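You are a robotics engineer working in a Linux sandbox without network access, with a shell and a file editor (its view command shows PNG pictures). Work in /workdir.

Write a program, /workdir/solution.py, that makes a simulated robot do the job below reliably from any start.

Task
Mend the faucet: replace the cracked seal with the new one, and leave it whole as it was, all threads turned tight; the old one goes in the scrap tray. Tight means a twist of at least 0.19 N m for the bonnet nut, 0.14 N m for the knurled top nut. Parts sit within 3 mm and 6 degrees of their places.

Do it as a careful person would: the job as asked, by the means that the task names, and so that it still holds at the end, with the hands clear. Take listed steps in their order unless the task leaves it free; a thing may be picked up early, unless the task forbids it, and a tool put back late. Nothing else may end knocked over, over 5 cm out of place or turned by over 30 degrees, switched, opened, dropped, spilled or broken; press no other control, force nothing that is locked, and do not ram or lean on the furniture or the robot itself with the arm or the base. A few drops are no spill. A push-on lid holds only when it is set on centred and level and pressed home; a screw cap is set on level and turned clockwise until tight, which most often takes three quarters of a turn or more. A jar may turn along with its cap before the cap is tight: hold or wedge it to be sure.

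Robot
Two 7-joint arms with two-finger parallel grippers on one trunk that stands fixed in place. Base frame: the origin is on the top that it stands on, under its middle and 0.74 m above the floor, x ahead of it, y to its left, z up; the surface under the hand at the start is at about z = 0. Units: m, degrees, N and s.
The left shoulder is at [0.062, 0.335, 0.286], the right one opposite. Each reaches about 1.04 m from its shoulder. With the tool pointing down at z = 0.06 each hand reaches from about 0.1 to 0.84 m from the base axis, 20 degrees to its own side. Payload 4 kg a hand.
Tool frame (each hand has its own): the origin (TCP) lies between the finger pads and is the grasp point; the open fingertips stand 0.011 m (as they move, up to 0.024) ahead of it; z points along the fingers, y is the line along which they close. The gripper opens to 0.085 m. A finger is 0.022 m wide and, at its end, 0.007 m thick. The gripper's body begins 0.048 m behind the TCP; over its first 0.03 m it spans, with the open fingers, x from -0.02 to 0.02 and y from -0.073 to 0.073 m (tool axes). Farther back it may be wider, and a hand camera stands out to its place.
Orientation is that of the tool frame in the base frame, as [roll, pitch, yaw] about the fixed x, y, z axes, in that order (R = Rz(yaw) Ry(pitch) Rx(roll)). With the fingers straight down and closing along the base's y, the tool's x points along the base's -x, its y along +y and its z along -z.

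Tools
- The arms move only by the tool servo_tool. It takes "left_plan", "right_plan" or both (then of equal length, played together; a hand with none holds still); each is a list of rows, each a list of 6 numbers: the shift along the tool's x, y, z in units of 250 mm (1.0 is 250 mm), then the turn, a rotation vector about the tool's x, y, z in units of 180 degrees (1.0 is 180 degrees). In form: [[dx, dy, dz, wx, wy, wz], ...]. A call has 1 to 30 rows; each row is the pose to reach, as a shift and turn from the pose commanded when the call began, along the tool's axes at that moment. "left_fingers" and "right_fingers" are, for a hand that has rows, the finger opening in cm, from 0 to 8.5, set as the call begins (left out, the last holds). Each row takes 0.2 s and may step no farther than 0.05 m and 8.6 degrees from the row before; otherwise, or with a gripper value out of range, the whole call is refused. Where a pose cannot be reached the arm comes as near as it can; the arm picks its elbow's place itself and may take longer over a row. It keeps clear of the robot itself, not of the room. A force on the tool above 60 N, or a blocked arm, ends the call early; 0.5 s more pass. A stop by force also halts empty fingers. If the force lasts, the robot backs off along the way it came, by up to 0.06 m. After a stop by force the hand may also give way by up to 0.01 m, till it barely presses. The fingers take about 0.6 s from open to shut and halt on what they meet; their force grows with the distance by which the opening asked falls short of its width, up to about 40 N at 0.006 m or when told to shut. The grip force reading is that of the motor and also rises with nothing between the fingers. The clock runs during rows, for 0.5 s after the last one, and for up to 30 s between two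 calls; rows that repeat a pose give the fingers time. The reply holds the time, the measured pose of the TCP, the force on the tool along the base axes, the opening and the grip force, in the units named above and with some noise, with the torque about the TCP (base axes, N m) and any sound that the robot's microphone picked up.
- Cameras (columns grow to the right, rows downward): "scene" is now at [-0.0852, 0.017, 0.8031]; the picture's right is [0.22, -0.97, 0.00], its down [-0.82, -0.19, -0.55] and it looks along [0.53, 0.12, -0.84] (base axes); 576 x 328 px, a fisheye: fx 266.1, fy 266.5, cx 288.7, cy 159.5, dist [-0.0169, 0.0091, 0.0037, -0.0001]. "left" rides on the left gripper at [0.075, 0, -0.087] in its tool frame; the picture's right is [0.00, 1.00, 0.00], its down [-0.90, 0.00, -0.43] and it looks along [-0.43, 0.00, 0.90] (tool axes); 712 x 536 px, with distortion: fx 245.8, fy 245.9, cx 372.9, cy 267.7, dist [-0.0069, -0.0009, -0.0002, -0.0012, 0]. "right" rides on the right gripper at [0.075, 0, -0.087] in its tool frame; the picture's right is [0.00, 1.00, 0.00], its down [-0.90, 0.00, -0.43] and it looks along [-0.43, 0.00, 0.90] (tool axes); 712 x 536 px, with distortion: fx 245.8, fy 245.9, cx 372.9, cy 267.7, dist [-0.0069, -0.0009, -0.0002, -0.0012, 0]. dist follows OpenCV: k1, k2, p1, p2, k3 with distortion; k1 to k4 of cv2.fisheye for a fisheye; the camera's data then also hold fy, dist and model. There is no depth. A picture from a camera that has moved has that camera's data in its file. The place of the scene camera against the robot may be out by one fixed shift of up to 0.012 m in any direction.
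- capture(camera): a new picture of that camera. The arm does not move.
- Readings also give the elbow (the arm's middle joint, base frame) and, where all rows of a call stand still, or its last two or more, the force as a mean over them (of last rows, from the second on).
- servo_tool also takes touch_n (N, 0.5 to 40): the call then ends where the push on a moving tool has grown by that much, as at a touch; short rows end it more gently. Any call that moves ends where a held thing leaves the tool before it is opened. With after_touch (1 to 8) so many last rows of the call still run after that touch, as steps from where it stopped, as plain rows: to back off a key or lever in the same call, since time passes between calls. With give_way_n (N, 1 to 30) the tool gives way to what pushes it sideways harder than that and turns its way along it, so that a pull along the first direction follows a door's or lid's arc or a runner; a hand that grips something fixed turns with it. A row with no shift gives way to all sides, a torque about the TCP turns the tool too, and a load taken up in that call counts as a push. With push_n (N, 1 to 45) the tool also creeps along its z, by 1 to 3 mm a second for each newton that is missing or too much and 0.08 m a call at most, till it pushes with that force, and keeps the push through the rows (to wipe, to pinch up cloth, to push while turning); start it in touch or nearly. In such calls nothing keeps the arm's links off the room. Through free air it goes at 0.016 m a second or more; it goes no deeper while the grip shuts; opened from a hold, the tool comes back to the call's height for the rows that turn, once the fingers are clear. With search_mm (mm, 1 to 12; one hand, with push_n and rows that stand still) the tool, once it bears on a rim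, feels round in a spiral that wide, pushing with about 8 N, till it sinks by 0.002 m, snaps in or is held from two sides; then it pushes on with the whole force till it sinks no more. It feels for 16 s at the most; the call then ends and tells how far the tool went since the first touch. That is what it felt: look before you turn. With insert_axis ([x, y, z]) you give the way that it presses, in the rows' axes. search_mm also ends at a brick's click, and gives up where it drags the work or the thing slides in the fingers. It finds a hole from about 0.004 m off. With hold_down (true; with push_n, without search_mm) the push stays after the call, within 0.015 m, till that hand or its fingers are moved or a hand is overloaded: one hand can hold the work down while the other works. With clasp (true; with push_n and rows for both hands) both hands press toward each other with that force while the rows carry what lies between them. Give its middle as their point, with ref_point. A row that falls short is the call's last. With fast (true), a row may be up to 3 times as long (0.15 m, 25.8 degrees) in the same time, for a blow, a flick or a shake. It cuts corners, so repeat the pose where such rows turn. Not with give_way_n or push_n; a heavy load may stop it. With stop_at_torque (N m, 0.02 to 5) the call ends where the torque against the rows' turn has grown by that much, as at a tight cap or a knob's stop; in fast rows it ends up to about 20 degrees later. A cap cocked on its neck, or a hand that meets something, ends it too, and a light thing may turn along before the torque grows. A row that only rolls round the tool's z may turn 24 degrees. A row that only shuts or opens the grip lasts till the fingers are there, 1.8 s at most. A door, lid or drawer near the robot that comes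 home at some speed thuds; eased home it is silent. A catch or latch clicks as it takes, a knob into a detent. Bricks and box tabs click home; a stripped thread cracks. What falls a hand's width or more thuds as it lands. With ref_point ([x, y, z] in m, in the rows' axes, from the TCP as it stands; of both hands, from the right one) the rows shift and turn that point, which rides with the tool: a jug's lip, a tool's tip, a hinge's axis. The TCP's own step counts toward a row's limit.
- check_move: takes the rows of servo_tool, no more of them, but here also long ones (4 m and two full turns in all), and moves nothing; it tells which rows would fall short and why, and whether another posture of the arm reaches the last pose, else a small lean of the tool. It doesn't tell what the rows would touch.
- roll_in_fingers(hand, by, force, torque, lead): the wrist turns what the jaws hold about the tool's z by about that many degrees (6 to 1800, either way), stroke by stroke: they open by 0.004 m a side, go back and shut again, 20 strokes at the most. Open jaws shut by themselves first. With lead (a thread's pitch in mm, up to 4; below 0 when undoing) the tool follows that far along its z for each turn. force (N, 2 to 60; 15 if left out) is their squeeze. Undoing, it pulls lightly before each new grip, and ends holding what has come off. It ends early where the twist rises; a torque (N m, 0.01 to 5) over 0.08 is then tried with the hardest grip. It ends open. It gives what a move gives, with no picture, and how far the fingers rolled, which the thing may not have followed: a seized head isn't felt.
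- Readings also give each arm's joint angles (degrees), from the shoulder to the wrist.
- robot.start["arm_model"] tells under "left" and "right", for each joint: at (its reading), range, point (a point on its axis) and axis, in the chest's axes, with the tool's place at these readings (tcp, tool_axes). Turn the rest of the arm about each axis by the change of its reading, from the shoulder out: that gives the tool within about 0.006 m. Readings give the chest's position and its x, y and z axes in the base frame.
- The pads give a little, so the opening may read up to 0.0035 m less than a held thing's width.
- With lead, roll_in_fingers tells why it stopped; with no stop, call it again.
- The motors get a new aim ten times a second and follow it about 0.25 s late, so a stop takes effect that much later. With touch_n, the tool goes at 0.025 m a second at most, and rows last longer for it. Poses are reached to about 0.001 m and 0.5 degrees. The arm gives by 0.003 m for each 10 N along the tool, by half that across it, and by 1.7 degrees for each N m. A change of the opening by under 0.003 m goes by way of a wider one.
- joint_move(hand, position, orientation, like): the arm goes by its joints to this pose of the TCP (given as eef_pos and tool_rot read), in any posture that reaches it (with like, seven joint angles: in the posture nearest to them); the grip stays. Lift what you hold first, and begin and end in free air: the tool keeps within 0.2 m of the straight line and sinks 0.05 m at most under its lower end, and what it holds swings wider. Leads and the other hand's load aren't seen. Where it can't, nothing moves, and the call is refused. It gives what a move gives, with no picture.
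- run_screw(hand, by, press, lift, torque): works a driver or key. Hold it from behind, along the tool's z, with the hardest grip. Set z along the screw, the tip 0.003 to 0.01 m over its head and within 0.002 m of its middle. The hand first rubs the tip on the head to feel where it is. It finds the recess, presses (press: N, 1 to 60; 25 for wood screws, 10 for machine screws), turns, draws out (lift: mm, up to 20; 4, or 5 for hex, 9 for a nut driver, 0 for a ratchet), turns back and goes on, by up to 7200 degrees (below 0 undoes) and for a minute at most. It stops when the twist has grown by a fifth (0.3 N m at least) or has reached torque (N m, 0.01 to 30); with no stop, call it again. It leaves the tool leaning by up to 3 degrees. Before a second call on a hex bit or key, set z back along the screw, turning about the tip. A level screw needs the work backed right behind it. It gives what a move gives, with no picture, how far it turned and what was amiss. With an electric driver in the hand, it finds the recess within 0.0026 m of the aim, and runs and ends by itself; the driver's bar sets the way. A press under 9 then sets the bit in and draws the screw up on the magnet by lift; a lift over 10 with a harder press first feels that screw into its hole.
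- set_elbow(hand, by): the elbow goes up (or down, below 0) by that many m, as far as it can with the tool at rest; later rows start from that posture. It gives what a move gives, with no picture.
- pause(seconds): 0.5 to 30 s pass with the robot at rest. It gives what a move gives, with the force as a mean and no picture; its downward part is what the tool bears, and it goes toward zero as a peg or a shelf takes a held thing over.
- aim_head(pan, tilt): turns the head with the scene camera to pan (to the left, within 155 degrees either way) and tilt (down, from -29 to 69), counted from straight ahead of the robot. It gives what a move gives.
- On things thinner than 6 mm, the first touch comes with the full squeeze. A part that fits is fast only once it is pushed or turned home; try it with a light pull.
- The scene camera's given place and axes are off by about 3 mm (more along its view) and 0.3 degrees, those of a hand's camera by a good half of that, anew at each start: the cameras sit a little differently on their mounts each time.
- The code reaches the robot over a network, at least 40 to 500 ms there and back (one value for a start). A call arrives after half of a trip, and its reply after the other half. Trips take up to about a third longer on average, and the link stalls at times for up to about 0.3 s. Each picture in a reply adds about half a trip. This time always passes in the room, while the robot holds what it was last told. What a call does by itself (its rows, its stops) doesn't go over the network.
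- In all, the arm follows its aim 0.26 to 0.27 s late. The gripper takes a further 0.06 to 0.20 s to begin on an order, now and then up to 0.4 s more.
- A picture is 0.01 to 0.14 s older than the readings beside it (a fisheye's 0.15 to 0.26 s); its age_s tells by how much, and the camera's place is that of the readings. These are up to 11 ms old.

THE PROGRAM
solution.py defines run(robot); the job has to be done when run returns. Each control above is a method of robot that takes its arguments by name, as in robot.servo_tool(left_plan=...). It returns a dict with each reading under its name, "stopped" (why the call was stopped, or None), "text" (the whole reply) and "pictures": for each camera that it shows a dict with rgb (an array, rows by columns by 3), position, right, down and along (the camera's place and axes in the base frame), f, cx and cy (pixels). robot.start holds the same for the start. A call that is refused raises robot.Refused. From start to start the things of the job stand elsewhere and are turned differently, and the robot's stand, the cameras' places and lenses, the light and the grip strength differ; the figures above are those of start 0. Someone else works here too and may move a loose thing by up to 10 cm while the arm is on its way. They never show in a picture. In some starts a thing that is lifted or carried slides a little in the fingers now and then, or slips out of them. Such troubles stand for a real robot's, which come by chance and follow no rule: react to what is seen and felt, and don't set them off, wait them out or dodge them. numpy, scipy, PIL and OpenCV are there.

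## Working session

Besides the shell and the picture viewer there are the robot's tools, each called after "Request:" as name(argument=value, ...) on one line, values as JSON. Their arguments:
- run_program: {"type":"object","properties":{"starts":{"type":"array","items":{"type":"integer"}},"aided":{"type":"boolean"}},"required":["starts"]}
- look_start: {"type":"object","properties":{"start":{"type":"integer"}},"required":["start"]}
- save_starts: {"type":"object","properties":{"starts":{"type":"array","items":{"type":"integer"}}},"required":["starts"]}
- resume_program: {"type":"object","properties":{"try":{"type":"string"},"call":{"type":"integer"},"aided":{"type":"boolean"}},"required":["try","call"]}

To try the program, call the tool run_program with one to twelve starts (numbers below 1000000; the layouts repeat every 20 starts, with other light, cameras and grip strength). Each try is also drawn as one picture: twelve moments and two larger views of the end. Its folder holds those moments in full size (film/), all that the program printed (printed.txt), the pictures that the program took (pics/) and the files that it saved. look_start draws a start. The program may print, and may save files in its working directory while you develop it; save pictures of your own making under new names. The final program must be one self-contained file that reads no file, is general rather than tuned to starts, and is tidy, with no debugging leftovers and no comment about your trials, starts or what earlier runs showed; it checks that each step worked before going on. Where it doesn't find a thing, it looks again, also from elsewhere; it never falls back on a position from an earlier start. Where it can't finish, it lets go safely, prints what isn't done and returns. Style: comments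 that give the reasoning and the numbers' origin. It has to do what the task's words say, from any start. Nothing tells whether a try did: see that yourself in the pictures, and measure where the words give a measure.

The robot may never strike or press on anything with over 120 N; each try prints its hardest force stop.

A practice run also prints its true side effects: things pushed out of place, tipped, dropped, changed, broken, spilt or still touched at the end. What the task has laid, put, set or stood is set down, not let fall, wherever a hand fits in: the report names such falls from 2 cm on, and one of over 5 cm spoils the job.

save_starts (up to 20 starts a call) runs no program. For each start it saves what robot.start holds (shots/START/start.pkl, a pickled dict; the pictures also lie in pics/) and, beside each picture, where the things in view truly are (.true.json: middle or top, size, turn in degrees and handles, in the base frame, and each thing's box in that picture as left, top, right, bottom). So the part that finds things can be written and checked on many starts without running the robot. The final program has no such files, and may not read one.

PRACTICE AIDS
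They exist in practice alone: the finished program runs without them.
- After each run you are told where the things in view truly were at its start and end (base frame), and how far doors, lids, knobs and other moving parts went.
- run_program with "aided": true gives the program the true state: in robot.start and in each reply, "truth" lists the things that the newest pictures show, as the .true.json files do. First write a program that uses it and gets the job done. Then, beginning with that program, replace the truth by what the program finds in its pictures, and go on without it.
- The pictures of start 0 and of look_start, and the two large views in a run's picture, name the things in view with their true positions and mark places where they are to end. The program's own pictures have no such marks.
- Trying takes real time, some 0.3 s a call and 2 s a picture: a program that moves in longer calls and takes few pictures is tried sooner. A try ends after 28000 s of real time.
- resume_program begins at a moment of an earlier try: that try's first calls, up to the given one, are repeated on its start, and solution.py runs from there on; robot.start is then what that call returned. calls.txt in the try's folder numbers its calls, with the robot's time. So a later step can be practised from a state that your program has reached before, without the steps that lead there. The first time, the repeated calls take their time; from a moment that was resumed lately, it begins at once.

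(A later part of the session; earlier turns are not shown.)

```bash
cd /workdir; cat src/d_eyes.py src/e_hand.py
```

```text
# ---------------------------------------------------------------- finding things

SEEN = 0.5    # a shape in its true place scores 0.55 to 1.3
LYING = np.array([0.004, 0.004, 0, 0, 0, 10])
ANY_WAY = np.array([0.003, 0.003, 0.003, 8, 8, 8])


class Eyes:
    """Takes pictures, and enters what they show in the bench."""

    def __init__(self, robot, arm, bench):
        self.robot, self.arm, self.bench = robot, arm, bench
        self.mount_error = np.zeros(3)  # of the hand's camera, in its own axes
        self.random = np.random.default_rng(0)

    def look(self):
        """The hand camera's picture, without the hand."""
        arm = self.arm
        shot = self.robot.capture(camera=arm.side)["pictures"][arm.side]
        hand = [placed(points, (arm.pos, arm.rot)) for points in hand_outlines(arm.width)]
        picture = Picture(shot, grid(at_height(arm.pos, 0), 0.25, 0.005), hand)
        picture.position += self.mount_error @ picture.axes
        return picture

    def guesses(self, pictures, shape, cells, turns=np.eye(3)[None], count=5000):
        """Poses on the table that put some point of the shape where one of the cells has its look."""
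        cells = cells.reshape(-1, 3)
        picture, cell = np.nonzero([p.at(p.looks[shape.look] * p.usable, cells) > 0.5 for p in pictures])
        if not len(cell):
            picture, cell = np.nonzero([np.ones(len(cells))])
        chosen = self.random.integers(len(cell), size=count)
        eyes, cells = np.array([p.position for p in pictures])[picture[chosen]], cells[cell[chosen]]
        turns = expm(np.outer(self.random.uniform(0, 360, count), UP)) @ self.random.choice(turns, count)
        points = np.einsum("nij,nj->ni", turns, self.random.choice(shape.points, count))
        heights = points[:, 2] - (turns[:, 2] @ shape.points.T).min(1)
        return cells + (eyes - cells) * (heights / eyes[:, 2])[:, None] - points, turns

    def on_table(self, centre, reach):
        cells = grid(centre, reach, 0.004)
        return cells[self.bench.is_open(cells)]

    # ------------------------------------------------------------ the room

    def overview(self, pan):
        """The head's picture, from which the table's outline is taken: the largest stretch of its colour."""
        self.arm.note(self.robot.aim_head(pan=pan, tilt=64))
        ahead = rot_z(pan)[:, 0]
        scene = Picture(self.robot.capture(camera="scene")["pictures"]["scene"], grid(0.35 * ahead, 0.3, 0.01))
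        cells = grid(0.5 * ahead, 0.75, 0.006)
        labels, count = ndimage.label(ndimage.binary_opening(scene.shows_bare(cells), iterations=3))
        if not count:
            raise Mishap("the head's picture shows no table")
        table = cells[labels == np.bincount(labels[labels > 0]).argmax()]
        self.bench.outline = cv2.convexHull(table[:, :2].astype(np.float32))[:, 0]
        return scene

    def find_board(self, pictures, near, reach):
        score, pose = BOARD.fit(pictures, self.guesses(pictures, BOARD, self.on_table(near, reach)), LYING)
        if score < SEEN:
            raise Mishap("the faucet's board is not in the picture")
        return pose

    def place_faucet(self, pictures, board):
        """The board is the same both ways round; the spout tells at which end the post stands."""
        bench, spout = self.bench, self.bench.parts["spout"]

        def try_heading(heading):
            bench.heading, bench.axis = heading, at_height(board[0], 0) - BOARD_MIDDLE * rot_z(heading)[:, 0]
            return spout.shape.fit(pictures, bench.seat(spout), np.array([0.002, 0.002, 0.002, 0, 0, 2]), (4, 2.5, 1.5))[0]
        try_heading(max((bearing(board[1][:, 0]) + turn for turn in (0, 180)), key=try_heading))

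    def calibrate(self, pictures, board):
        """The board's true pose, from views all round. The camera's mounting error turns with the hand,
        so it cancels in their mean, and is what remains in each."""
        fits = [BOARD.fit([p], board, np.array([0.003, 0.003, 0.002, 0, 0, 1]))[1] for p in pictures]
        middle = at_height(np.mean([foot for foot, _ in fits], 0), 0)
        self.mount_error = np.mean([p.axes @ (middle - foot) for p, (foot, _) in zip(pictures, fits)], 0)
        for picture in pictures:
            picture.position += self.mount_error @ picture.axes
        return middle, rot_z(bearing(sum(turn[:, 0] for _, turn in fits)))

    def find_tray(self, pictures, near, reach):
        """Says whether it is seen. The bonnet nut and the post are yellow too, so they are left out."""
        pictures = [p.without(self.bench.outlines(self.bench.parts["cracked seal"])) for p in pictures]
        score, pose = TRAY.fit(pictures, self.guesses(pictures, TRAY, self.on_table(near, reach)), LYING)
        if score > SEEN:
            self.bench.tray = pose
        return score > SEEN

    def map_others(self, pictures):
        """Where no picture shows the bare table, and nothing of the job explains that, something else stands.
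        Its height is not measured: it is taken to rise as steeply as a folded card stands, to 0.27 m."""
        bench = self.bench
        cells = grid(at_height(bench.outline.mean(0), 0), 0.75, 0.012)
        covered = ~np.any([p.shows_bare(cells) for p in pictures], 0) & (bench.from_edge(cells) > 0.012)
        covered &= ~bench.on_board(cells, 0.03) & ~bench.in_tray(cells, 0.03)
        covered = ndimage.binary_opening(covered, np.ones((4, 4)))  # wider than a seal's rim or the spout's tube
        heights = np.minimum(0.27, 0.02 + 2 * 0.012 * ndimage.distance_transform_edt(covered))
        bench.others = np.vstack([ROBOT, np.c_[cells[covered][:, :2], np.full(covered.sum(), 0.012), heights[covered]]])

    # ------------------------------------------------------------ loose parts

    def best_fit(self, part, pictures, poses, spread):
        """The best of these ways to rest, unless a leaning pose near them, which has more
        freedom to fit by chance, scores clearly higher."""
        score, pose = part.shape.fit(pictures, poses, spread)
        feet, turns = (np.repeat(each, 1 + 2000 // len(each), 0) for each in poses)
        leaning = expm(self.random.normal(0, 15, (len(feet), 3))) @ turns
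        feet = feet + (turns - leaning) @ part.shape.middle + self.random.normal(0, 0.003, feet.shape)
        leaning_score, leaning = part.shape.fit(pictures, (np.vstack([feet, [pose[0]]]), np.vstack([leaning, [pose[1]]])), ANY_WAY)
        if leaning_score > score + 0.06 and leaning[1][2] @ pose[1][2] < np.cos(np.radians(6)):
            return leaning_score - 0.06, leaning
        return score, pose

    def find(self, part, pictures, near, reach):
        """(score, pose) of a part that may lie anywhere near, or may have fallen onto the post or the peg."""
        bench = self.bench
        off_post = [p.without(bench.outlines(part)) for p in pictures]
        feet, turns = self.guesses(off_post, part.shape, self.on_table(near, reach), part.rest_turns())
        feet[:, 2] += bench.floor(feet + turns @ part.shape.middle)
        fits = [self.best_fit(part, off_post, (feet, turns), LYING)]
        headings = [0] if part.turn is None else range(0, 360, 5)
        caught = [[(bench.place(0, 0, z), rot_z(heading)) for z in np.arange(part.seat, POST[-1][1], 0.003) for heading in headings]]
        if part.name == "spout":
            caught.append([bench.on_peg(heading) for heading in headings])
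        if apart(near, bench.axis) < reach + 0.1:
            on_post = [p.without(bench.outlines(part, with_post=False)) for p in pictures]
            for poses in caught:
                fits.append(self.best_fit(part, on_post, tuple(map(np.array, zip(*poses))), np.array([0.001, 0.001, 0.002, 0, 0, 3])))
        # Where the fingers have already found nothing, a likeness counts for less.
        return max(((score - 0.1 * sum(apart(pose[0], miss) < 0.01 for miss in part.missed), pose) for score, pose in fits),
                   key=lambda fit: fit[0])

    def confirm(self, part):
        """Looks whether the part still lies where it was, and gives the shift that leads to its true place."""
        picture = self.look().without(self.bench.outlines(part))
        spread = np.array([0.003, 0.003, 0, 0, 0, 0 if part.turn is None else 2])
        score, pose = part.shape.fit([picture], part.pose, spread, (4, 2.5, 1.5, 1.5, 1, 1, 1))
        off = apart(pose[0], part.pose[0])
        if score < SEEN or off > 0.008:
            raise Mishap("it is not where it was")
        if off < 0.0025:
            # Picture and memory agree, and each is good to a millimetre, so their mean is better than either.
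            pose = (pose[0] + part.pose[0]) / 2, part.pose[1] @ expm(logm(part.pose[1].T @ pose[1]) / 2)
        return compose(pose, inverse(part.pose))

    def slide(self, part, pose):
        """How far below this pose a held part hangs."""
        drops = np.arange(-0.006, 0.02, 0.0005)
        feet, turns = pose[0] - np.outer(drops, UP), np.array([pose[1]] * len(drops))
        return drops[part.shape.scores([self.look()], feet, turns, 2.5).argmax()]

    def is_bare(self, points, hidden):
        """Whether the table is free under these points."""
        picture, ground = self.look().without([hidden]), points * [1, 1, 0]
        ground = np.vstack([ground, (ground + ground.mean(0)) / 2])
        return np.mean(picture.shows(ground) & ~picture.shows_bare(ground)) < 0.15


# ---------------------------------------------------------------- picking up and setting down

APPROACH = 0.032   # the last stretch to a grasp goes by touch; it is as long as the tallest part is high


def hole_search(step, count):
    """Offsets (along the pads, across them) to try for a hole; the pads leave more doubt along them."""
    points = [step * np.array([i + j % 2 / 2, 0.86 * j, 0]) for i in range(-5, 6) for j in range(-2, 3)]
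    return sorted(points, key=lambda p: np.hypot(p[0], 2.5 * p[1]))[:count]


def turns_near(angle):
    return [angle + turn for turn in sorted(range(-165, 181, 15), key=abs)]


def alike(part, pose, yaw):
    """The poses that come to the same: a round part can be counted as turned any way, best toward `yaw`."""
    if part.turn is not None:
        return [pose]
    return [(pose[0], pose[1] @ rot_z(angle)) for angle in turns_near(yaw - bearing(pose[1][:, 0]))]


@dataclass
class Plan:
    """A part's pose, and the hand's pose for a grasp on it."""
    pose: tuple
    grasp: Grasp
    hand: tuple


class Handler:
    """Finds, picks up, carries and sets down the parts."""

    def __init__(self, robot):
        self.arm, self.bench = Arm(robot, "left"), Bench()
        self.eyes = Eyes(robot, self.arm, self.bench)

    # ------------------------------------------------------------ planning

    def stance(self, part, pose, grasp, obstacles):
        """(gap to the obstacles, plan), with the hand drawn back as far as the floor needs; None if that fails.
        An open hand may give up 40 % of the part's height; a held part may be let go 14 mm above its place."""
        p, R = compose(pose, grasp.pose)
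        if slant(-R[:, 2]) > MOST_LEAN or not self.arm.spans(p, R):
            return None
        out, leeway = (UP, 0.014) if grasp is self.arm.hold else (way_out(R), min(0.01, 0.4 * part.height))
        points = placed(hand_points(grasp.opening, grasp.width), (p, R))
        back = max(0, (self.bench.floor(points, 0.002) + 0.0015 - points[:, 2]).max()) / out[2]
        if back > leeway:
            return None
        gap = clearance(np.vstack([points + out * back, points + out * APPROACH]), obstacles, 0.012)
        return gap - back / 2, Plan(pose, grasp, (p + out * back, R))

    def choose(self, part, poses, grasps, least_gap=0.002):
        """A plan with the first of the grasps that has room and reach at one of the poses, or None.
        Room counts first, then level pads, then the poses' order."""
        obstacles = self.bench.obstacles(part, poses[0][0])
        for grasp in grasps:
            options = filter(None, (self.stance(part, pose, grasp, obstacles) for pose in poses))
            options = sorted(options, key=lambda option: (-round(option[0], 3), round(abs(option[1].hand[1][2, 1]), 1)))
            for gap, plan in options[:4]:
                if gap >= least_gap and self.arm.reaches(*plan.hand):
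                    return plan
        return None

    def serving(self, part, poses, grasps):
        """Those of the grasps with which the part can be brought to one of the poses."""
        return [grasp for grasp in grasps if self.choose(part, poses, [grasp], -0.002)]

    # ------------------------------------------------------------ moving about

    def held_pose(self):
        return compose((self.arm.pos, self.arm.rot), inverse(self.arm.hold.pose))

    def held_height(self):
        return self.held_pose()[0][2]

    def bring(self, foot, turn, step=0.045, **options):
        """Moves the held part straight to this pose."""
        return self.arm.move(*compose((foot, turn), self.arm.hold.pose), step, **options)

    def hop(self, p, R, **options):
        """Goes up and across to the pose over this one, as high as the hand and its load need on the way."""
        arm, points = self.arm, hand_points(0.085, 0)
        if arm.hold:
            points = np.vstack([points, placed(arm.hold.part.shape.points, inverse(arm.hold.pose))])
        if arm.aim[0][2] < CARRY - 0.005:
            arm.rise(CARRY)
        goal = at_height(p, max(p[2], CARRY))
        swept = np.vstack([placed(points[::3], pose) for pose in arm.route(goal, R)])
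        obstacles = self.bench.obstacles()[len(ROBOT):]  # the arm keeps off the robot by itself
        extra = next((z for z in np.arange(0, 0.16, 0.02) if clearance(swept + z * UP, obstacles) > 0.012), 0.16)
        if extra:
            arm.rise(arm.aim[0][2] + extra)
        arm.travel(goal + extra * UP, R, **options)

    # ------------------------------------------------------------ looking for a part

    def views(self, p):
        """Three pictures from above this point, a third of a turn apart."""
        arm, pictures = self.arm, []
        p = arm.drawn_in(p)
        for winding in (-125, 0, 125)[::1 if arm.winding() < 0 else -1]:
            self.hop(p, pointing(arm.yaw_for(p, winding)), fingers=0.085, rest=2)
            pictures.append(self.eyes.look())
        return pictures

    def search(self, part):
        """Looks where the part was lost, then from higher up all round. What shows far off is looked at again close by."""
        round_about = [(part.lost_at + 0.25 * rot_z(angle)[:, 0], 0.3) for angle in range(0, 360, 90)]
        for centre, height in [(part.lost_at, CARRY), (part.lost_at, 0.3)] + round_about:
            if self.bench.from_edge(centre) < -0.1:
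                continue
            score, pose = self.eyes.find(part, self.views(at_height(centre, height)), centre, 1.3 * height)
            middle = at_height(placed(part.shape.middle, pose), 0)
            if score > 0.8 * SEEN and (height > CARRY or apart(middle, centre) > 0.07):
                score, pose = self.eyes.find(part, self.views(at_height(middle, CARRY)), middle, 0.1)
            if score > SEEN:
                part.pose = pose
                return
        raise Trouble(f"the {part.name} is nowhere to be seen")

    # ------------------------------------------------------------ taking

    def grip(self, part, grasps, yaw):
        """Shuts the fingers on a part, with the first of the grasps that has room."""
        arm, just_found = self.arm, not (part.on_post or part.pose)
        if just_found:
            self.search(part)
        poses = alike(part, self.bench.seat(part) if part.on_post else part.pose, yaw)
        # In a tight place the fingers may still get down, as they go by touch.
        plan = self.choose(part, poses, grasps) or self.choose(part, poses, grasps, -0.005)
        if not plan:
            raise Mishap("the hand has no room at it")
        (p, R), approach = plan.hand, APPROACH * way_out(plan.hand[1])
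        self.hop(p + approach, R, fingers=plan.grasp.opening)
        if not (part.on_post or just_found):
            arm.move(p + approach + 0.04 * UP, rest=2)
            p, R = compose(self.eyes.confirm(part), (p, R))
        arm.move(p + approach, R, rest=2)
        blocked = arm.move(p, touch_n=5) and np.linalg.norm(arm.pos - p) > 0.003
        if not blocked:
            arm.grip(0)
        if blocked or abs(arm.width - plan.grasp.width) > 0.0035:
            part.missed += (plan.pose[0],)
            raise Mishap("the fingers do not get round it")
        # The pads have centred the part between them; along them it stays where it was.
        in_part = compose(compose(inverse(plan.pose), plan.hand), (R.T @ (arm.pos - p) * [1, 0, 1], np.eye(3)))
        arm.hold = Hold(in_part, min(plan.grasp.opening, arm.width + 0.009), arm.width, part, plan.grasp)
        part.pose, part.missed = None, ()

    def lift(self):
        """Lifts the held part by touch, till no post or peg guides it any more. A part that only sags is levelled."""
        arm, part = self.arm, self.arm.hold.part
        foot, turn = compose(arm.aim, inverse(arm.hold.pose))
        at_post = apart(foot, self.bench.axis) < 0.02
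        height = max(part.entry, foot[2]) + 0.006 if at_post else foot[2] + 0.035
        part.on_post = self.bring(at_height(foot, height), rot_z(bearing(turn[:, 0])) if slant(turn[:, 2]) < 4 else turn, touch_n=15)
        if part.on_post:
            part.on_post = at_post
            raise Mishap("it is caught")

    # ------------------------------------------------------------ giving up

    def let_go(self):
        """Opens and draws back; gives the pose in which the part was left."""
        arm, pose = self.arm, self.held_pose()
        opening, arm.hold = arm.hold.opening, None
        arm.grip(opening)
        arm.move(arm.aim[0] + APPROACH * way_out(arm.rot))
        return pose

    def set_down(self, plan):
        """Lowers the held part until it stands on what is under it, and lets go. One that tips over is looked for later."""
        arm, part, p = self.arm, self.arm.hold.part, plan.hand[0]
        arm.move(p + 0.022 * UP)
        arm.move(p + 0.003 * UP, touch_n=5)
        arm.move(p - 0.004 * UP, step=0.0015, touch_n=3)
        foot, _ = self.let_go()
        part.lose(foot)
        if slant(plan.pose[1][:, 2]) < 1:
            part.pose = at_height(foot, plan.pose[0][2]), plan.pose[1]

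    def feel_into(self, centre, turn, inside, touch, offsets):
        """Lowers the held part's foot to `inside`. Where it stands on a rim, it is lifted a little and tried close by."""
        for offset in offsets:
            aim = centre + rot_z(yaw_of(self.arm.rot)) @ offset
            if offset.any():
                self.bring(at_height(aim, self.held_height() + 0.003), turn)
            self.bring(at_height(aim, inside), turn, 0.00025 * touch, touch_n=touch)
            if self.held_height() < inside + 0.0035:
                return
        raise Mishap("its hole does not find the way")

    def peg_poses(self, spout):
        """The level spout on its peg, at the headings at which it would hang clear of all else and within reach."""
        bench = self.bench
        obstacles = np.vstack([bench.obstacles(spout, bench.place(PEG)), posts(bench.axis, bench.place(0, -0.14), 0.03, 1)])
        headings = [bench.heading + turn for turn in SPOUT_PARKED]
        return [(bench.place(PEG, 0, BOARD_TOP + 0.002), rot_z(heading)) for heading in headings
                if clearance(placed(spout.shape.points, bench.on_peg(heading)), obstacles) > 0.008
                and self.has_stance(spout, bench.on_peg(heading), spout.work_grasps)]

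    def hang_on_peg(self, plan):
        arm, spout, (foot, turn) = self.arm, self.arm.hold.part, compose(plan.hand, inverse(self.arm.hold.pose))
        self.hop(*plan.hand)
        self.bring(at_height(foot, PEG_TOP + 0.02), turn, rest=2)
        self.bring(at_height(foot, PEG_TOP + 0.002), turn, touch_n=3)
        self.feel_into(foot, turn, PEG_TOP - 0.01, 3, hole_search(0.005, 9))  # it has 4.7 mm of play
        self.bring(at_height(self.held_pose()[0], foot[2] + 0.001), turn, touch_n=3)
        self.bring(at_height(self.held_pose()[0], foot[2] - 0.003), turn, 0.001, touch_n=3)
        self.let_go()
        spout.pose = self.bench.on_peg(bearing(turn[:, 0]))

    def park(self, turn, next_grasps):
        """Sets the held part down, turned this way or about the vertical from it,
        on a free spot where the hand can come back to it with one of `next_grasps`."""
        arm, bench, hold, part = self.arm, self.bench, self.arm.hold, self.arm.hold.part
        yaws = turns_near(yaw_of(arm.aim[1]) - yaw_of(turn @ hold.pose[1]))
        taken = bench.taken(part)
        for spot in bench.free_spots(part, arm.shoulder)[:200:4]:
            poses = [part.standing(spot, rot_z(yaw) @ turn) for yaw in yaws]
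            poses = [pose for pose in poses if bench.has_room(placed(part.shape.points, pose), taken)]
            if next_grasps and hold.kind not in next_grasps:
                poses = [pose for pose in poses if self.has_stance(part, pose, next_grasps)]
            plan = poses and self.choose(part, poses, [hold], 0.005)
            if not plan:
                continue
            self.hop(*plan.hand)
            if self.eyes.is_bare(placed(part.shape.points, plan.pose), placed(part.shape.points, self.held_pose())):
                return self.set_down(plan)
            bench.shunned.append(spot)
            return self.park(turn, next_grasps)
        raise Trouble(f"there is no free spot for the {part.name}")

    def has_stance(self, part, pose, grasps):
        obstacles = self.bench.obstacles(part, pose[0])
        return any((self.stance(part, pose, grasp, obstacles) or [0])[0] > 0.005 for grasp in grasps)

    def stow(self, next_grasps):
        """Puts the held part away as upright as the hand can: the spout on its peg, the others on the table.
        A part that had to be gripped from below tips the rest of the way by itself, or is gripped once more."""
        hold, part = self.arm.hold, self.arm.hold.part
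        back = -hold.pose[1][:, 2]
        if part.name == "spout":
            poses = self.peg_poses(part)
            plan = poses and self.choose(part, poses, [hold], -0.002)
            if plan:
                return self.hang_on_peg(plan)
            turning = [grasp for grasp in part.other_grasps if slant(-grasp.pose[1][:, 2]) < MOST_LEAN - 3]
            return self.park(max(part.rest_turns(), key=lambda turn: turn[2] @ back), turning)
        tip = max(0, slant(back) - MOST_LEAN + 2)
        self.park(expm(tip * unit(np.cross(back, UP))), [] if tip else next_grasps)
```

```bash
cd /workdir; cat src/f_job.py; cat dev/tail.py; cat dev/lg.sh
```

```text
# ---------------------------------------------------------------- the job

STROKE = 150        # a stroke rolls the wrist this far to either side of its middle
FIRST_STROKE = 232  # a full call of rows that also shift
ATTEMPTS = 12


class Job(Handler):
    def __init__(self, robot):
        super().__init__(robot)
        self.idle_arm = Arm(robot, "right")
        self.attempt = 0

    # ------------------------------------------------------------ getting to know the place

    def clear_view(self):
        """Both hands go up and to their sides, with the elbows high, out of the head camera's way."""
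        for arm in (self.idle_arm, self.arm):
            side = np.sign(arm.shoulder[1])
            arm.rise(max(arm.aim[0][2], 0.40))
            arm.travel(np.array([0.33, 0.33 * side, 0.42]), pointing(90 - 45 * side), fingers=0.085)
            arm.relax()

    def survey(self):
        """The head finds the faucet's board to a centimetre, the hand's camera to a millimetre, and touch does the rest."""
        arm, bench, eyes = self.arm, self.bench, self.eyes
        self.clear_view()
        pan = (0, 30, -30, 70, -70)[self.attempt % 5]
        scene = eyes.overview(pan)
        rough = eyes.find_board([scene], 0.5 * rot_z(pan)[:, 0], 0.6)[0]
        lookout = arm.drawn_in(at_height(rough, 0.3))
        arm.travel(lookout, pointing(arm.yaw_for(lookout, -90)), rest=2)
        pictures = [eyes.look()]
        board = eyes.find_board(pictures, rough, 0.15)
        eyes.place_faucet(pictures, board)
        over = arm.drawn_in(bench.place(0, 0, CARRY))
        for winding in (-135, -45, 45, 135):
            arm.travel(over, pointing(arm.yaw_for(over, winding)), rest=2)
            pictures.append(eyes.look())
        board = eyes.calibrate(pictures[1:], board)
        eyes.place_faucet(pictures[1:], board)
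        scene.position += board[0] - rough
        if not eyes.find_tray(pictures, bench.axis, 0.6):
            raise Mishap("the scrap tray is not in the pictures")
        eyes.map_others(pictures + [scene])
        self.feel_axis()
        seal = bench.parts["new seal"]
        score, seal.pose = eyes.find(seal, pictures[1:], bench.axis, 0.5)
        if score < SEEN:
            seal.lose(bench.axis)
            self.search(seal)

    def feel_axis(self):
        """Two grips on the top nut, a quarter turn apart: each pulls the hand onto the post's axis."""
        arm, bench, nut = self.arm, self.bench, self.bench.parts["top nut"]
        for winding in (STROKE - 90, STROKE):
            self.grip(nut, nut.work_grasps, arm.yaw_for(bench.axis, winding))
            across = at_height(arm.rot[:, 1], 0)
            bench.axis = bench.axis + across * (across @ (arm.pos + 0.016 * arm.rot[:, 2] - bench.axis))
            self.let_go()

    # ------------------------------------------------------------ threads

    def over_thread(self, foot_z):
        """The hand's pose, at its present yaw, for a nut whose foot is at this height."""
        return compose((self.bench.place(0, 0, foot_z), rot_z(yaw_of(self.arm.aim[1]))), self.arm.hold.kind.pose)

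    def stroke(self, foot_z, winding, **guards):
        """Shuts on the nut and rolls to this winding. The arm's give turns a height beside the nut's own into a pull or a push."""
        arm = self.arm
        start = self.over_thread(foot_z)
        return arm.play([arm.aim] * 2 + [start] + rolled(start, winding - arm.winding()), 0, bound=True, **guards)

    def roll_back(self, foot_z, winding):
        """Opens a little, and rolls the hand round the nut for the next stroke."""
        arm = self.arm
        poses = [arm.aim] + straight(arm.aim, *self.over_thread(foot_z))
        arm.play(poses + rolled(poses[-1], winding - arm.winding()), arm.hold.width + 0.012, rest=0)

    def thread_holds(self):
        """A 4 mm lift: the arm's give turns that into 8 N or more while the thread holds."""
        self.arm.rise(self.arm.pos[2] + 0.004, rest=3, bound=True)
        return self.arm.force[2] < -4

    def unscrew(self, nut):
        turned = 0
        while turned < 2 * THREAD_TURNS * 360:
            turned += self.arm.winding() + STROKE
            foot_z = nut.seat + nut.pitch * min(turned / 360, THREAD_TURNS)
            self.stroke(foot_z, -STROKE)
            if turned > (THREAD_TURNS - 0.3) * 360 and not self.thread_holds():
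                return
            self.roll_back(foot_z, STROKE)
        raise Mishap("it does not come loose")

    def screw_in(self, nut):
        """The nut stands on the start of its thread, perhaps off the hand's axis, so the first stroke goes round the post's."""
        arm, axis = self.arm, self.bench.axis
        pressed, R = arm.pos - 0.0015 * UP, arm.aim[1]
        first = [(axis + rot_z(-a) @ (pressed - axis), rot_z(-a) @ R) for a in range(0, FIRST_STROKE + 1, 8)]
        if arm.play(first, rest=0, bound=True, stop_at_torque=0.11) or not self.thread_holds():
            raise Mishap("it does not take its thread")
        nut.on_post, turned = True, FIRST_STROKE
        for _ in range(2 * THREAD_TURNS):
            foot_z = nut.seat + nut.pitch * max(0, THREAD_TURNS - turned / 360)
            self.roll_back(foot_z, -STROKE)
            if self.stroke(foot_z - nut.pitch, STROKE, stop_at_torque=0.11) and self.tighten(nut):
                return
            turned += arm.winding() + STROKE
        raise Mishap("it does not get tight")

    def tighten(self, nut):
        """Turns on in steps of 4 degrees and reads the twist at rest after each; says whether the nut is tight.
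        A reading is good to 0.04 N m, so the aim is twice what the task asks. Weak fingers slip a little below that."""
        arm, twists = self.arm, []
        for _ in range(25):
            if arm.winding() > WRIST_ROLL:
                self.roll_back(nut.seat, 0)
                arm.grip(0)
            arm.play(rolled(arm.aim, 4), rest=3, bound=True)
            twists.append(arm.torque[2])
            if twists[-1] > 2 * nut.least_twist + 0.08 or len(twists) > 1 and np.mean(twists[-2:]) > 2 * nut.least_twist:
                return True
            if len(twists) > 5 and np.mean(twists[-4:]) < 0.06:
                return False
        return np.mean(twists[-8:]) > 1.2 * nut.least_twist

    # ------------------------------------------------------------ onto the post

    def post_poses(self, part):
        """The level part on its seat. A leaning hand comes best from the side away from the lever; a nut's strokes
        begin with the wrist wound back; spout and lever start 2 degrees ahead, as the nut over them drags them along."""
        bench = self.bench
        yaw = self.arm.yaw_for(bench.axis, -STROKE) if part.pitch else bench.heading + 90
        turn = rot_z(yaw if part.turn is None else bench.heading + part.turn + 2)
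        return alike(part, (bench.place(0, 0, part.seat), turn), yaw)[:1 if part.pitch else 7]

    def slide_on(self, part, turn, depth):
        """Lowers the held part onto the post until its foot is at `depth`."""
        bench, touch = self.bench, part.touch
        self.bring(bench.place(0, 0, 0.145), turn, rest=2)
        # The picture tells that to 2 mm; should it mislead, the later attempts go by touch alone.
        if self.attempt < 3 and self.eyes.slide(part, self.held_pose()) > 0.004:
            raise Mishap("it has slid in the fingers")
        self.bring(bench.place(0, 0, part.entry + 0.005), turn, touch_n=touch)
        self.feel_into(bench.axis, turn, max(depth - 0.002, part.entry - 0.006), touch, hole_search(0.0014, 19))
        stalls = 0
        while self.held_height() > depth + 0.0012 and stalls < 3:
            # The post has pulled the hand into line; following it keeps the part from binding.
            foot = self.held_pose()[0]
            if foot[2] > depth + 0.006:
                self.bring(at_height(foot, depth + 0.004), turn, touch_n=touch * (1.5 + stalls / 2))
            else:
                self.bring(at_height(foot, depth - 0.003), turn, 0.0015, touch_n=touch * (1 + stalls / 2))
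            stalls = stalls + 1 if self.held_height() > foot[2] - 0.0005 else 0
        if self.held_height() > depth + 0.004:
            raise Mishap("it does not slide down to its seat")

    # ------------------------------------------------------------ the steps

    def fetch(self, part, wanted, yaw):
        """Takes a part up with one of the wanted grasps; where it lies badly for them, another grasp moves it first."""
        arm, bench = self.arm, self.bench
        if not wanted:
            raise Trouble(f"the hand has no way to bring the {part.name} to its place")
        for _ in range(5):
            if part.on_post:
                grasps = sorted(part.work_grasps, key=lambda grasp: grasp not in wanted)
                self.grip(part, grasps, arm.yaw_for(bench.axis, STROKE) if part.pitch else bench.heading + 90)
                if part.pitch:
                    self.unscrew(part)
            else:
                self.grip(part, wanted + part.other_grasps, yaw)
            self.lift()
            if arm.hold.kind in wanted:
                return
            self.stow(wanted)
        raise Mishap("it does not come to lie so that it can be gripped")

    def remove(self, part):
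        """Takes a part off the faucet and puts it by."""
        bench = self.bench
        if not (part.on_post or part.pose):
            self.search(part)
        if part.pose and bench.is_put_by(part):
            return
        wanted = part.work_grasps
        if part.name == "spout":
            wanted = self.serving(part, self.peg_poses(part), wanted)
        self.fetch(part, wanted, bench.heading + 90)
        self.stow(wanted)

    def tray_poses(self):
        """In its middle, or toward a side where that is out of reach."""
        shifts = [(0, 0, TRAY_FLOOR), (0.018, 0, TRAY_FLOOR), (-0.018, 0, TRAY_FLOOR), (0, 0.01, TRAY_FLOOR), (0, -0.01, TRAY_FLOOR)]
        return [(spot, rot_z(yaw)) for spot in placed(np.array(shifts), self.bench.tray) for yaw in turns_near(self.bench.heading + 90)]

    def scrap(self, seal):
        arm, bench = self.arm, self.bench
        if not (seal.on_post or seal.pose):
            self.search(seal)
        if seal.pose and bench.in_tray(placed(seal.shape.points, seal.pose), 0.003).all():
            return
        wanted = self.serving(seal, self.tray_poses(), seal.work_grasps + seal.other_grasps)
        self.fetch(seal, wanted, bearing(bench.tray[0] - arm.shoulder) + 180)
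        for _ in range(3):
            plan, tray = self.choose(seal, self.tray_poses(), [arm.hold], -0.002), bench.tray[0]
            if not plan:
                break
            self.hop(*plan.hand, rest=2)
            if self.eyes.find_tray([self.eyes.look()], tray, 0.2) and apart(tray, bench.tray[0]) < 0.006:
                self.set_down(plan)
                arm.move(arm.aim[0] + 0.04 * UP, rest=2)
                self.eyes.confirm(seal)
                return
        raise Mishap("the tray is not where it was")

    def install(self, part):
        poses = self.post_poses(part)
        self.fetch(part, self.serving(part, poses, part.work_grasps), bearing(poses[0][1][:, 0]))
        plan = self.choose(part, poses, [self.arm.hold], -0.004)
        if not plan:
            raise Mishap("the hand has no room at the post")
        self.hop(*plan.hand)
        self.slide_on(part, plan.pose[1], part.seat + (THREAD_TURNS * part.pitch + 0.0005 if part.pitch else 0))
        if part.pitch:
            self.screw_in(part)
        part.on_post = True
        self.let_go()

    def withdraw(self):
        p = self.arm.drawn_in(self.bench.place(0, -0.1, 0.28))
        self.hop(p, pointing(self.arm.yaw_for(p, 0)), fingers=0.085)

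    # ------------------------------------------------------------ when a step goes wrong

    def regroup(self, part):
        """Frees the hand: a loose part in it is put by, and the place of any other is no longer trusted."""
        arm = self.arm
        if arm.hold and not arm.hold.part.on_post:
            self.lift()
            self.stow(arm.hold.part.work_grasps)
        else:
            arm.hold = None
            arm.grip(min(0.085, max(arm.width + 0.008, part.width + 0.016 if part else 0.04)))
            arm.move(arm.aim[0] + APPROACH * way_out(arm.rot), touch_n=15)
            if part and part.pose:
                part.lose(part.pose[0])
        arm.rise(max(arm.aim[0][2], CARRY))
        self.arm.relax()

    def persist(self, name, step, *part):
        for self.attempt in range(ATTEMPTS):
            try:
                if self.attempt:
                    self.regroup(*part or [None])
                return step(*part)
            except (Mishap, self.arm.robot.Refused) as mishap:
                print(f"{name}: {mishap}")
        raise Trouble(f"it went wrong {ATTEMPTS} times")

    def steps(self):
        nut, lever, dome, bonnet, ring, spout, old_seal, new_seal = self.bench.parts.values()
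        outer = [nut, lever, dome, bonnet, ring, spout]
        return ([("find the faucet, the tray and the new seal", self.survey)]
                + [(f"take off the {part.name}", self.remove, part) for part in outer]
                + [("put the cracked seal in the tray", self.scrap, old_seal)]
                + [(f"put on the {part.name}", self.install, part) for part in [new_seal] + outer[::-1]]
                + [("take the hand away", self.withdraw)])

    def give_up(self):
        """Leaves the hand empty and clear. What cannot be put by is lowered where it is until it bears on something."""
        arm = self.arm
        with suppress(Mishap, Trouble):
            self.regroup(None)
        with suppress(Mishap):
            if arm.hold:
                arm.rise(0.02, touch_n=4)
                self.let_go()
            arm.rise(max(arm.aim[0][2], CARRY), touch_n=15)


def run(robot):
    job = Job(robot)
    steps = job.steps()
    for k, step in enumerate(steps):
        try:
            job.persist(*step)
        except Trouble as trouble:
            job.give_up()
            print(f"Stopped, as {trouble}. Not done: {'; '.join(name for name, *_ in steps[k:])}.")
            return
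    print("The faucet has its new seal and is whole again; the cracked seal lies in the tray.")


# ================= DEV TAIL =================
import pickle, sys, traceback, time
NAMES={'top nut':'knurled top nut','lever':'faucet lever','dome':'dome trim','bonnet nut':'bonnet nut','glide ring':'glide ring','spout':'swivel spout','cracked seal':'cracked seal','new seal':'new seal'}
CALLS=[0]; LAST=[{}]; JOB=[None]; TRUTH={}; NPIC=[0]; SAVE=[True]
def stack():
    f=sys._getframe(2); n=[]
    while f:
        c=f.f_code.co_name
        if c not in('wrapped','f','run','_run','persist','<module>','<listcomp>','<genexpr>') and f.f_code.co_filename==stack.__code__.co_filename: n.append(c)
        f=f.f_back
    return '<'.join(n[:5])
def fmt(x):
    if isinstance(x,Part): return x.name
    if isinstance(x,Plan): return f'Plan({fmt(x.pose)} hand yaw {yaw_of(x.hand[1]):.0f} lean {slant(-x.hand[1][:,2]):.0f} back {1000*np.linalg.norm(x.hand[0]-compose(x.pose,x.grasp.pose)[0]):.1f})'
    if isinstance(x,np.ndarray) and x.shape==(3,3): return f'[x{bearing(x[:,0]):.1f} sl{slant(x[:,2]):.0f}]'
    if isinstance(x,np.ndarray) and x.size<=4: return str((1000*x).round(1).tolist())
    if isinstance(x,tuple) and len(x)<=3: return '('+' '.join(map(fmt,x))+')'
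    if isinstance(x,(float,np.floating)): return f'{x:.4g}'
    if isinstance(x,(bool,np.bool_,int,str,type(None))): return str(x)
    return '.'
def log(text):
    a=JOB[0].arm if JOB[0] else None
    with open('log.txt','a') as f: f.write(f"c{CALLS[0]} t={LAST[0].get('time_s')} {text}"+(f" | p={fmt(a.pos)} F={a.force.tolist()} w={1000*a.width:.1f} J7={a.last_joint:.0f} el={LAST[0].get('left_elbow',[0,0,0])[2]}" if a else '')+'\n')
def truth_of(part):
    t=TRUTH.get(NAMES[part.name])
    if not t: return ''
    c=np.array(t['centre'])
    mid={'lever':[0.03,0,0.0085],'spout':[0.0685,0,0.0365]}.get(part.name,[0,0,part.height/2])
    return c,t,np.array(mid)
def versus(part,pose):
    r=truth_of(part)
    if not r or pose is None: return ''
    c,t,mid=r
    return f" ERR {fmt(placed(mid,pose)-c)} true {t['centre']} yaw {t['yaw']} tilt {t['tilt']}"
class Counting:
    def __init__(s,robot): s.r=robot; s.start=robot.start; s.Refused=robot.Refused
    def __getattr__(s,name):
        def f(**kw):
            try: r=getattr(s.r,name)(**kw)
            except s.Refused as e:
                log(f'REFUSED {name} {stack()} {e}'); raise
            CALLS[0]+=1
            if 'time_s' in r and 'left_eef_pos' in r: LAST[0]=r
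            if name=='capture':
                TRUTH.clear()
                for t in r.get('truth') or []: TRUTH.setdefault(t['name'],{}).update(t)
                j=JOB[0]; a=j.arm; b=j.bench; NPIC[0]+=1
                if SAVE[0]:
                    c=dict(r['pictures'][kw['camera']]); c['rgb']=cv2.imencode('.png',c['rgb'])[1].tobytes()
                    d=dict(tag=stack(),n=NPIC[0],cam=c,truth=r.get('truth'),p=a.pos,R=a.rot,w=a.width,call=CALLS[0],mount=j.eyes.mount_error,hold=(a.hold.part.name,a.hold.pose) if a.hold else None,
                        bench=dict(axis=b.axis,heading=b.heading,tray=b.tray,outline=b.outline,others=b.others.astype(np.float32)),parts={k:(p.on_post,p.pose,p.lost_at) for k,p in b.parts.items()})
                    with open('data.pks','ab') as g: pickle.dump(d,g)
                log(f"PIC {NPIC[0]} {stack()}"+(versus(a.hold.part,j.held_pose()) if a.hold else ''))
            else:
                extra=[l for l in r['text'].split('\n') if not l.startswith(('time_s','left_','right_','chest','head pan','left joints allow','right joints allow','stops so')) and 'as much as was asked' not in l and l.strip()]
                if extra and not (name=='check_move' and 'fall short' not in r['text']):
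                    with open('log.txt','a') as g: g.write(f'c{CALLS[0]} !! {name} {stack()} '+' | '.join(extra)[:300]+'\n')
            return r
        return f
def trace(cls,name,after=None,before=False):
    inner=getattr(cls,name)
    def wrapped(self,*a,**k):
        if before: log(f"> {name} {' '.join(map(fmt,a))}")
        r=inner(self,*a,**k)
        if not before: log(f"< {name} {' '.join(x for x in map(fmt,a) if x!='.')} = {fmt(r)}"+(after(self,a,r) if after else ''))
        return r
    setattr(cls,name,wrapped)
_fit=Shape.fit; SCORES=[]
def _logfit(s,*a,**k):
    r=_fit(s,*a,**k); SCORES.append(r); return r
Shape.fit=_logfit
def scores(n): return ' SC '+' '.join(f'{s:.2f}' for s,_ in SCORES[-n:])
for n in('remove','scrap','install','regroup','search','give_up','hang_on_peg','set_down','unscrew'): trace(Job,n,before=True)
trace(Job,'grip',lambda s,a,r:f' {fmt(s.held_pose())} lean {slant(-s.arm.rot[:,2]):.0f} yaw {yaw_of(s.arm.rot):.0f} work {s.arm.hold.kind in a[0].work_grasps}')
for n in('let_go','thread_holds','feel_axis'): trace(Job,n,lambda s,a,r:f' axis {fmt(s.bench.axis)} hd {s.bench.heading:.2f}' if not s.arm.hold and r is None else '')
trace(Job,'tighten',lambda s,a,r:f' T {s.arm.torque[2]}')
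trace(Job,'slide_on',lambda s,a,r:f' foot {fmt(s.held_pose())}')
trace(Job,'feel_into',lambda s,a,r:f' foot {fmt(s.held_pose()[0])} taps {TAPS[0]}')
TAPS=[0]; _hs=hole_search
def hole_search(step,count):
    TAPS[0]=0
    for o in _hs(step,count): TAPS[0]+=1; yield o
trace(Eyes,'find',lambda s,a,r:scores(6)+versus(a[0],r[1]))
trace(Eyes,'slide'); trace(Eyes,'is_bare'); trace(Eyes,'find_tray',lambda s,a,r:scores(1)+fmt(s.bench.tray)); trace(Eyes,'find_board',lambda s,a,r:scores(1))
_confirm=Eyes.confirm
def confirm(s,part):
    old=part.pose
    try: return _confirm(s,part)
    finally: log(f"< confirm {part.name}{scores(1)} off {fmt(SCORES[-1][1][0]-old[0])}{versus(part,SCORES[-1][1])}")
Eyes.confirm=confirm
_print=print
def print(*a): _print(f"[c{CALLS[0]}]",*a); log('PRINT '+' '.join(map(str,a)))
_init=Job.__init__
def init(s,robot): _init(s,robot); JOB[0]=s
Job.__init__=init
_run=run
def run(robot):
    t0=time.process_time()
    try: _run(Counting(robot))
    except Exception:
        log('EXC '+traceback.format_exc()); _print('EXC',traceback.format_exc()[-600:])
    log(f'END cpu {time.process_time()-t0:.0f}')
#!/bin/bash
# lg.sh run from to [cols] [pattern]
awk -v a=$2 -v b=$3 '{c=substr($1,2)+0} c>=a && c<=b' /workdir/runs/$1/log.txt | grep -E "${5:-.}" | sed 's/ t=[0-9.]*//; s/left hand//g; s/, /,/g; s/  */ /g; s/play<//; s/ F=[^ ]*//; s/ el=.*//' | cut -c1-${4:-200}
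```

```bash
cd /workdir; ls runs | tail -14; dev/lg.sh 017_start30 70 130 260
```

```text
016_start42
016_start43
017_start20
017_start22
017_start26
017_start28
017_start30
017_start34
017_start35
017_start43
018_start28
019_start20
019_start26
019_start34
c70 < let_go = ([410.1,194.9,-1.5] [x-61.4 sl0]) | p=[409.1,195.7,58.4] w=32.8 J7=-78
c70 > remove lever | p=[409.1,195.7,58.4] w=32.8 J7=-78
c71 !! check_move reaches<choose<grip<fetch<remove would fall short: row 5,6,7 (row 5: joint 6,7 at its end (1 is at the shoulder); short by 0.001 m and 72.0 degrees; another posture of the arm reaches the last pose)
c77 < grip lever 269.9 = None ([500.3,59.9,103.0] [x-90.2 sl0]) lean 0 yaw -90 work True | p=[500.4,61.8,129.4] w=23.3 J7=-81
c81 !! servo_tool travel<hop<park<stow stopped in row 9 (): the held thing left the tool; the commanded pose is now the measured one
c81 PRINT take off the lever: it has slipped out of the fingers | p=[429.0,248.8,189.6] w=0.0 J7=-13
c81 > regroup lever | p=[429.0,248.8,189.6] w=0.0 J7=-13
c86 !! set_elbow relax<regroup out of reach,approached as far as the arm can: row 1
c86 > remove lever | p=[429.0,248.4,221.0] w=38.8 J7=16
c86 > search lever | p=[429.0,248.4,221.0] w=38.8 J7=16
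c88 PIC 8 look<views<search<remove | p=[429.1,248.8,189.9] w=85.2 J7=95
c90 PIC 9 look<views<search<remove | p=[429.3,248.3,189.7] w=85.2 J7=18
c92 PIC 10 look<views<search<remove | p=[428.0,247.8,190.0] w=85.2 J7=-77
c92 < find lever [429.0,248.8,0.0] 0.247 = (0.6178 ([459.0,291.8,15.5] [x-87.5 sl100])) SC 0.34 0.36 0.61 0.68 0.34 0.45 ERR [1.0,0.7,0.9] true [0.451,0.261,0.01] yaw 92.0 tilt 90 | p=[428.0,247.8,190.0] w=85.2 J7=-77
c93 !! check_move reaches<choose<grip<fetch<remove would fall short: row 4,5,6 (row 4: joint 6,7 at its end (1 is at the shoulder); short by 0.002 m and 27.0 degrees; another posture of the arm reaches the last pose)
c97 PIC 11 look<confirm<confirm<grip<fetch | p=[442.3,288.4,103.2] w=39.1 J7=-47
c97 < confirm lever SC 0.59 off [0.6,-1.6,-0.0] ERR [3.1,-1.1,0.9] true [0.451,0.261,0.01] yaw 92.0 tilt 90 | p=[442.3,288.4,103.2] w=39.1 J7=-47
c100 < grip lever 269.9 = None ([458.3,290.9,15.3] [x-86.3 sl100]) lean 12 yaw -87 work False | p=[446.9,287.8,31.2] w=17.0 J7=-36
c101 > give_up | p=[448.7,288.1,65.7] w=17.0 J7=-43
c101 > regroup None | p=[448.7,288.1,65.7] w=17.0 J7=-43
c105 < let_go = ([458.1,292.1,15.3] [x-86.3 sl100]) | p=[442.3,288.9,62.8] w=26.5 J7=-42
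c106 PRINT Stopped,as there is no free spot for the lever. Not done: take off the lever; take off the dome; take off the bonnet nut; take off the glide ring; take off the spout; put the cracked seal in the tray; put on the new seal; put on the spout; put on th
c106 END cpu 44 | p=[444.9,290.2,191.7] w=26.5 J7=-60
```

```bash
cd /workdir; dev/lg.sh 017_start22 215 260 260; echo ...; dev/lg.sh 017_start22 325 372 260; echo ...; dev/lg.sh 017_start22 478 520 260
```

```text
c220 PIC 15 look<slide<slide_on<install ERR [-1.1,-0.2,-0.1] true [0.161,0.05,0.149] yaw -7.0 tilt 0 | p=[164.2,49.8,170.0] w=47.5 J7=-9
c220 < slide new seal ([159.9,49.8,143.9] [x180.0 sl0]) = 5.204e-18 | p=[164.2,49.8,170.0] w=47.5 J7=-9
c226 < feel_into [159.4,49.8,0.0] [x-179.9 sl0] 0.069 6 = None foot [158.1,49.8,68.6] taps 3 | p=[162.4,49.8,94.7] w=47.5 J7=-1
c228 < slide_on new seal [x-179.9 sl0] 0.009 = None foot ([158.7,50.3,8.7] [x-179.5 sl0]) | p=[162.8,50.4,34.8] w=47.5 J7=5
c230 < let_go = ([158.7,50.3,8.7] [x-179.5 sl0]) | p=[161.0,49.9,67.0] w=57.3 J7=3
c230 > install spout | p=[161.0,49.9,67.0] w=57.3 J7=3
c237 PIC 16 look<confirm<confirm<grip<fetch | p=[214.8,-55.3,103.7] w=39.0 J7=-31
c237 < confirm spout SC 0.44 off [0.3,-0.8,0.0] ERR [-0.5,-0.6,0.0] true [0.233,-0.053,0.027] yaw 6.0 tilt 17 | p=[214.8,-55.3,103.7] w=39.0 J7=-31
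c237 PRINT put on the spout: it is not where it was | p=[214.8,-55.3,103.7] w=39.0 J7=-31
c237 > regroup spout | p=[214.8,-55.3,103.7] w=39.0 J7=-31
c242 !! set_elbow relax<regroup out of reach,approached as far as the arm can: row 1
c242 > install spout | p=[214.1,-55.2,189.8] w=47.1 J7=13
c244 > search spout | p=[214.1,-55.2,189.8] w=47.1 J7=13
c246 PIC 17 look<views<search<grip<fetch | p=[156.5,-60.4,189.8] w=85.1 J7=-80
c248 PIC 18 look<views<search<grip<fetch | p=[156.7,-60.4,189.6] w=85.1 J7=25
c250 PIC 19 look<views<search<grip<fetch | p=[156.6,-60.8,189.2] w=85.1 J7=134
c250 < find spout [156.3,-60.5,0.0] 0.247 = (0.775 ([157.7,-60.6,14.5] [x5.3 sl18])) SC 0.44 0.52 0.41 0.48 0.78 0.78 ERR [0.7,-0.6,1.7] true [0.233,-0.053,0.027] yaw 6.0 tilt 17 | p=[156.6,-60.8,189.2] w=85.1 J7=134
c251 !! check_move reaches<choose<grip<fetch<install would fall short: row 4,5,6 (row 4: joint 3,7 at its end (1 is at the shoulder); short by 0.002 m and 115.0 degrees; another posture of the arm reaches the last pose)
c252 !! check_move reaches<choose<grip<fetch<install would fall short: row 4,5,6,7 (row 4: joint 3,7 at its end (1 is at the shoulder); short by 0.002 m and 115.0 degrees; another posture of the arm reaches the last pose)
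c257 < grip spout 92.07 = None ([157.7,-60.6,14.5] [x5.2 sl18]) lean 18 yaw 5 work False | p=[216.6,-55.2,29.9] w=19.0 J7=155
c259 > hang_on_peg Plan(([159.6,-60.2,8.0] [x5.1 sl0]) hand yaw 5 lean 0 back 0.0) | p=[217.5,-55.7,64.9] w=19.0 J7=152
...
c327 < feel_into [159.6,-60.2,8.0] [x5.1 sl0] 0.029 3 = None foot [159.5,-60.4,28.8] taps 1 | p=[209.6,-55.9,63.5] w=18.7 J7=136
c331 < let_go = ([160.1,-60.7,5.5] [x5.1 sl0]) | p=[209.6,-56.1,72.9] w=28.1 J7=136
c336 PIC 23 look<confirm<confirm<grip<fetch | p=[215.2,-54.7,102.7] w=39.3 J7=-17
c336 < confirm spout SC 0.42 off [0.6,-1.1,0.0] ERR [-0.1,-0.9,0.0] true [0.233,-0.054,0.027] yaw 5.0 tilt 17 | p=[215.2,-54.7,102.7] w=39.3 J7=-17
c336 PRINT put on the spout: it is not where it was | p=[215.2,-54.7,102.7] w=39.3 J7=-17
c336 > regroup spout | p=[215.2,-54.7,102.7] w=39.3 J7=-17
c341 !! set_elbow relax<regroup out of reach,approached as far as the arm can: row 1
c341 > install spout | p=[214.2,-55.2,189.8] w=47.0 J7=11
c343 > search spout | p=[214.2,-55.2,189.8] w=47.0 J7=11
c345 PIC 24 look<views<search<grip<fetch | p=[156.6,-60.5,190.1] w=85.3 J7=130
c347 PIC 25 look<views<search<grip<fetch | p=[156.1,-60.3,190.3] w=85.3 J7=46
c349 PIC 26 look<views<search<grip<fetch | p=[156.5,-60.8,190.2] w=85.3 J7=-80
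c349 < find spout [156.3,-60.5,0.0] 0.247 = (0.773 ([157.6,-60.9,14.1] [x4.5 sl18])) SC 0.45 0.51 0.41 0.48 0.77 0.78 ERR [0.7,-0.9,1.3] true [0.233,-0.054,0.027] yaw 5.0 tilt 17 | p=[156.5,-60.8,190.2] w=85.3 J7=-80
c354 < grip spout 92.07 = None ([157.6,-60.6,14.1] [x4.6 sl18]) lean 8 yaw -175 work True | p=[215.0,-56.1,31.1] w=18.6 J7=-16
c360 PIC 27 look<slide<slide_on<install ERR [0.5,-0.2,1.6] true [0.156,0.119,0.18] yaw 92.0 tilt 1 | p=[157.2,100.1,178.6] w=18.6 J7=-103
c360 < slide spout ([159.0,50.3,145.1] [x92.0 sl0]) = 0.005 | p=[157.2,100.1,178.6] w=18.6 J7=-103
c360 PRINT put on the spout: it has slid in the fingers | p=[157.2,100.1,178.6] w=18.6 J7=-103
c360 > regroup spout | p=[157.2,100.1,178.6] w=18.6 J7=-103
c362 > hang_on_peg Plan(([159.6,-60.2,8.0] [x5.1 sl0]) hand yaw -175 lean 10 back 0.0) | p=[157.5,100.3,184.4] w=18.6 J7=-103
c367 < feel_into [159.6,-60.2,8.0] [x5.1 sl0] 0.029 3 = None foot [159.4,-60.0,29.0] taps 1 | p=[209.0,-55.6,62.5] w=18.6 J7=-39
c371 < let_go = ([159.3,-59.4,7.0] [x5.1 sl0]) | p=[209.7,-54.8,72.5] w=28.1 J7=-41
...
c480 PIC 35 look<confirm<confirm<grip<fetch | p=[354.2,-10.6,98.2] w=38.8 J7=-88
c480 < confirm lever SC 0.72 off [-0.1,-1.0,0.0] ERR [0.5,-0.4,0.5] true [0.354,-0.041,0.008] yaw -180.0 tilt 3 | p=[354.2,-10.6,98.2] w=38.8 J7=-88
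c483 < grip lever -177.9 = None ([354.8,-11.0,0.0] [x-89.8 sl0]) lean 0 yaw -90 work True | p=[354.8,-10.8,27.1] w=22.8 J7=-83
c486 PRINT put on the lever: it has slipped out of the fingers | p=[354.6,-10.5,190.5] w=0.0 J7=-94
c486 > regroup lever | p=[354.6,-10.5,190.5] w=0.0 J7=-94
c491 !! set_elbow relax<regroup out of reach,approached as far as the arm can: row 1
c491 > install lever | p=[354.5,-11.1,222.0] w=39.0 J7=13
c492 > search lever | p=[354.5,-11.1,222.0] w=39.0 J7=13
c494 PIC 36 look<views<search<grip<fetch | p=[354.4,-10.5,189.6] w=85.2 J7=-69
c496 PIC 37 look<views<search<grip<fetch | p=[354.6,-10.4,189.8] w=85.2 J7=27
c498 PIC 38 look<views<search<grip<fetch | p=[354.7,-10.4,189.6] w=85.2 J7=135
c498 < find lever [354.6,-10.5,0.0] 0.247 = (0.7788 ([298.9,2.2,17.0] [x-6.7 sl180])) SC 0.61 0.72 0.78 0.86 0.43 0.55 ERR [-0.3,-0.3,0.5] true [0.329,-0.001,0.008] yaw 83.0 tilt 178 | p=[354.7,-10.4,189.6] w=85.2 J7=135
c503 < grip lever -177.9 = None ([298.8,1.4,17.0] [x-6.5 sl180]) lean 55 yaw -7 work False | p=[312.2,-0.1,25.6] w=23.1 J7=169
c504 > give_up | p=[312.5,0.2,59.9] w=23.1 J7=168
c504 > regroup None | p=[312.5,0.2,59.9] w=23.1 J7=168
c508 < let_go = ([298.7,2.3,16.9] [x-6.6 sl180]) | p=[312.0,0.8,57.5] w=31.7 J7=168
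c509 PRINT Stopped,as there is no free spot for the lever. Not done: put on the lever; put on the top nut; take the hand away. | p=[312.3,1.6,189.7] w=31.7 J7=163
c509 END cpu 108 | p=[312.3,1.6,189.7] w=31.7 J7=163
```

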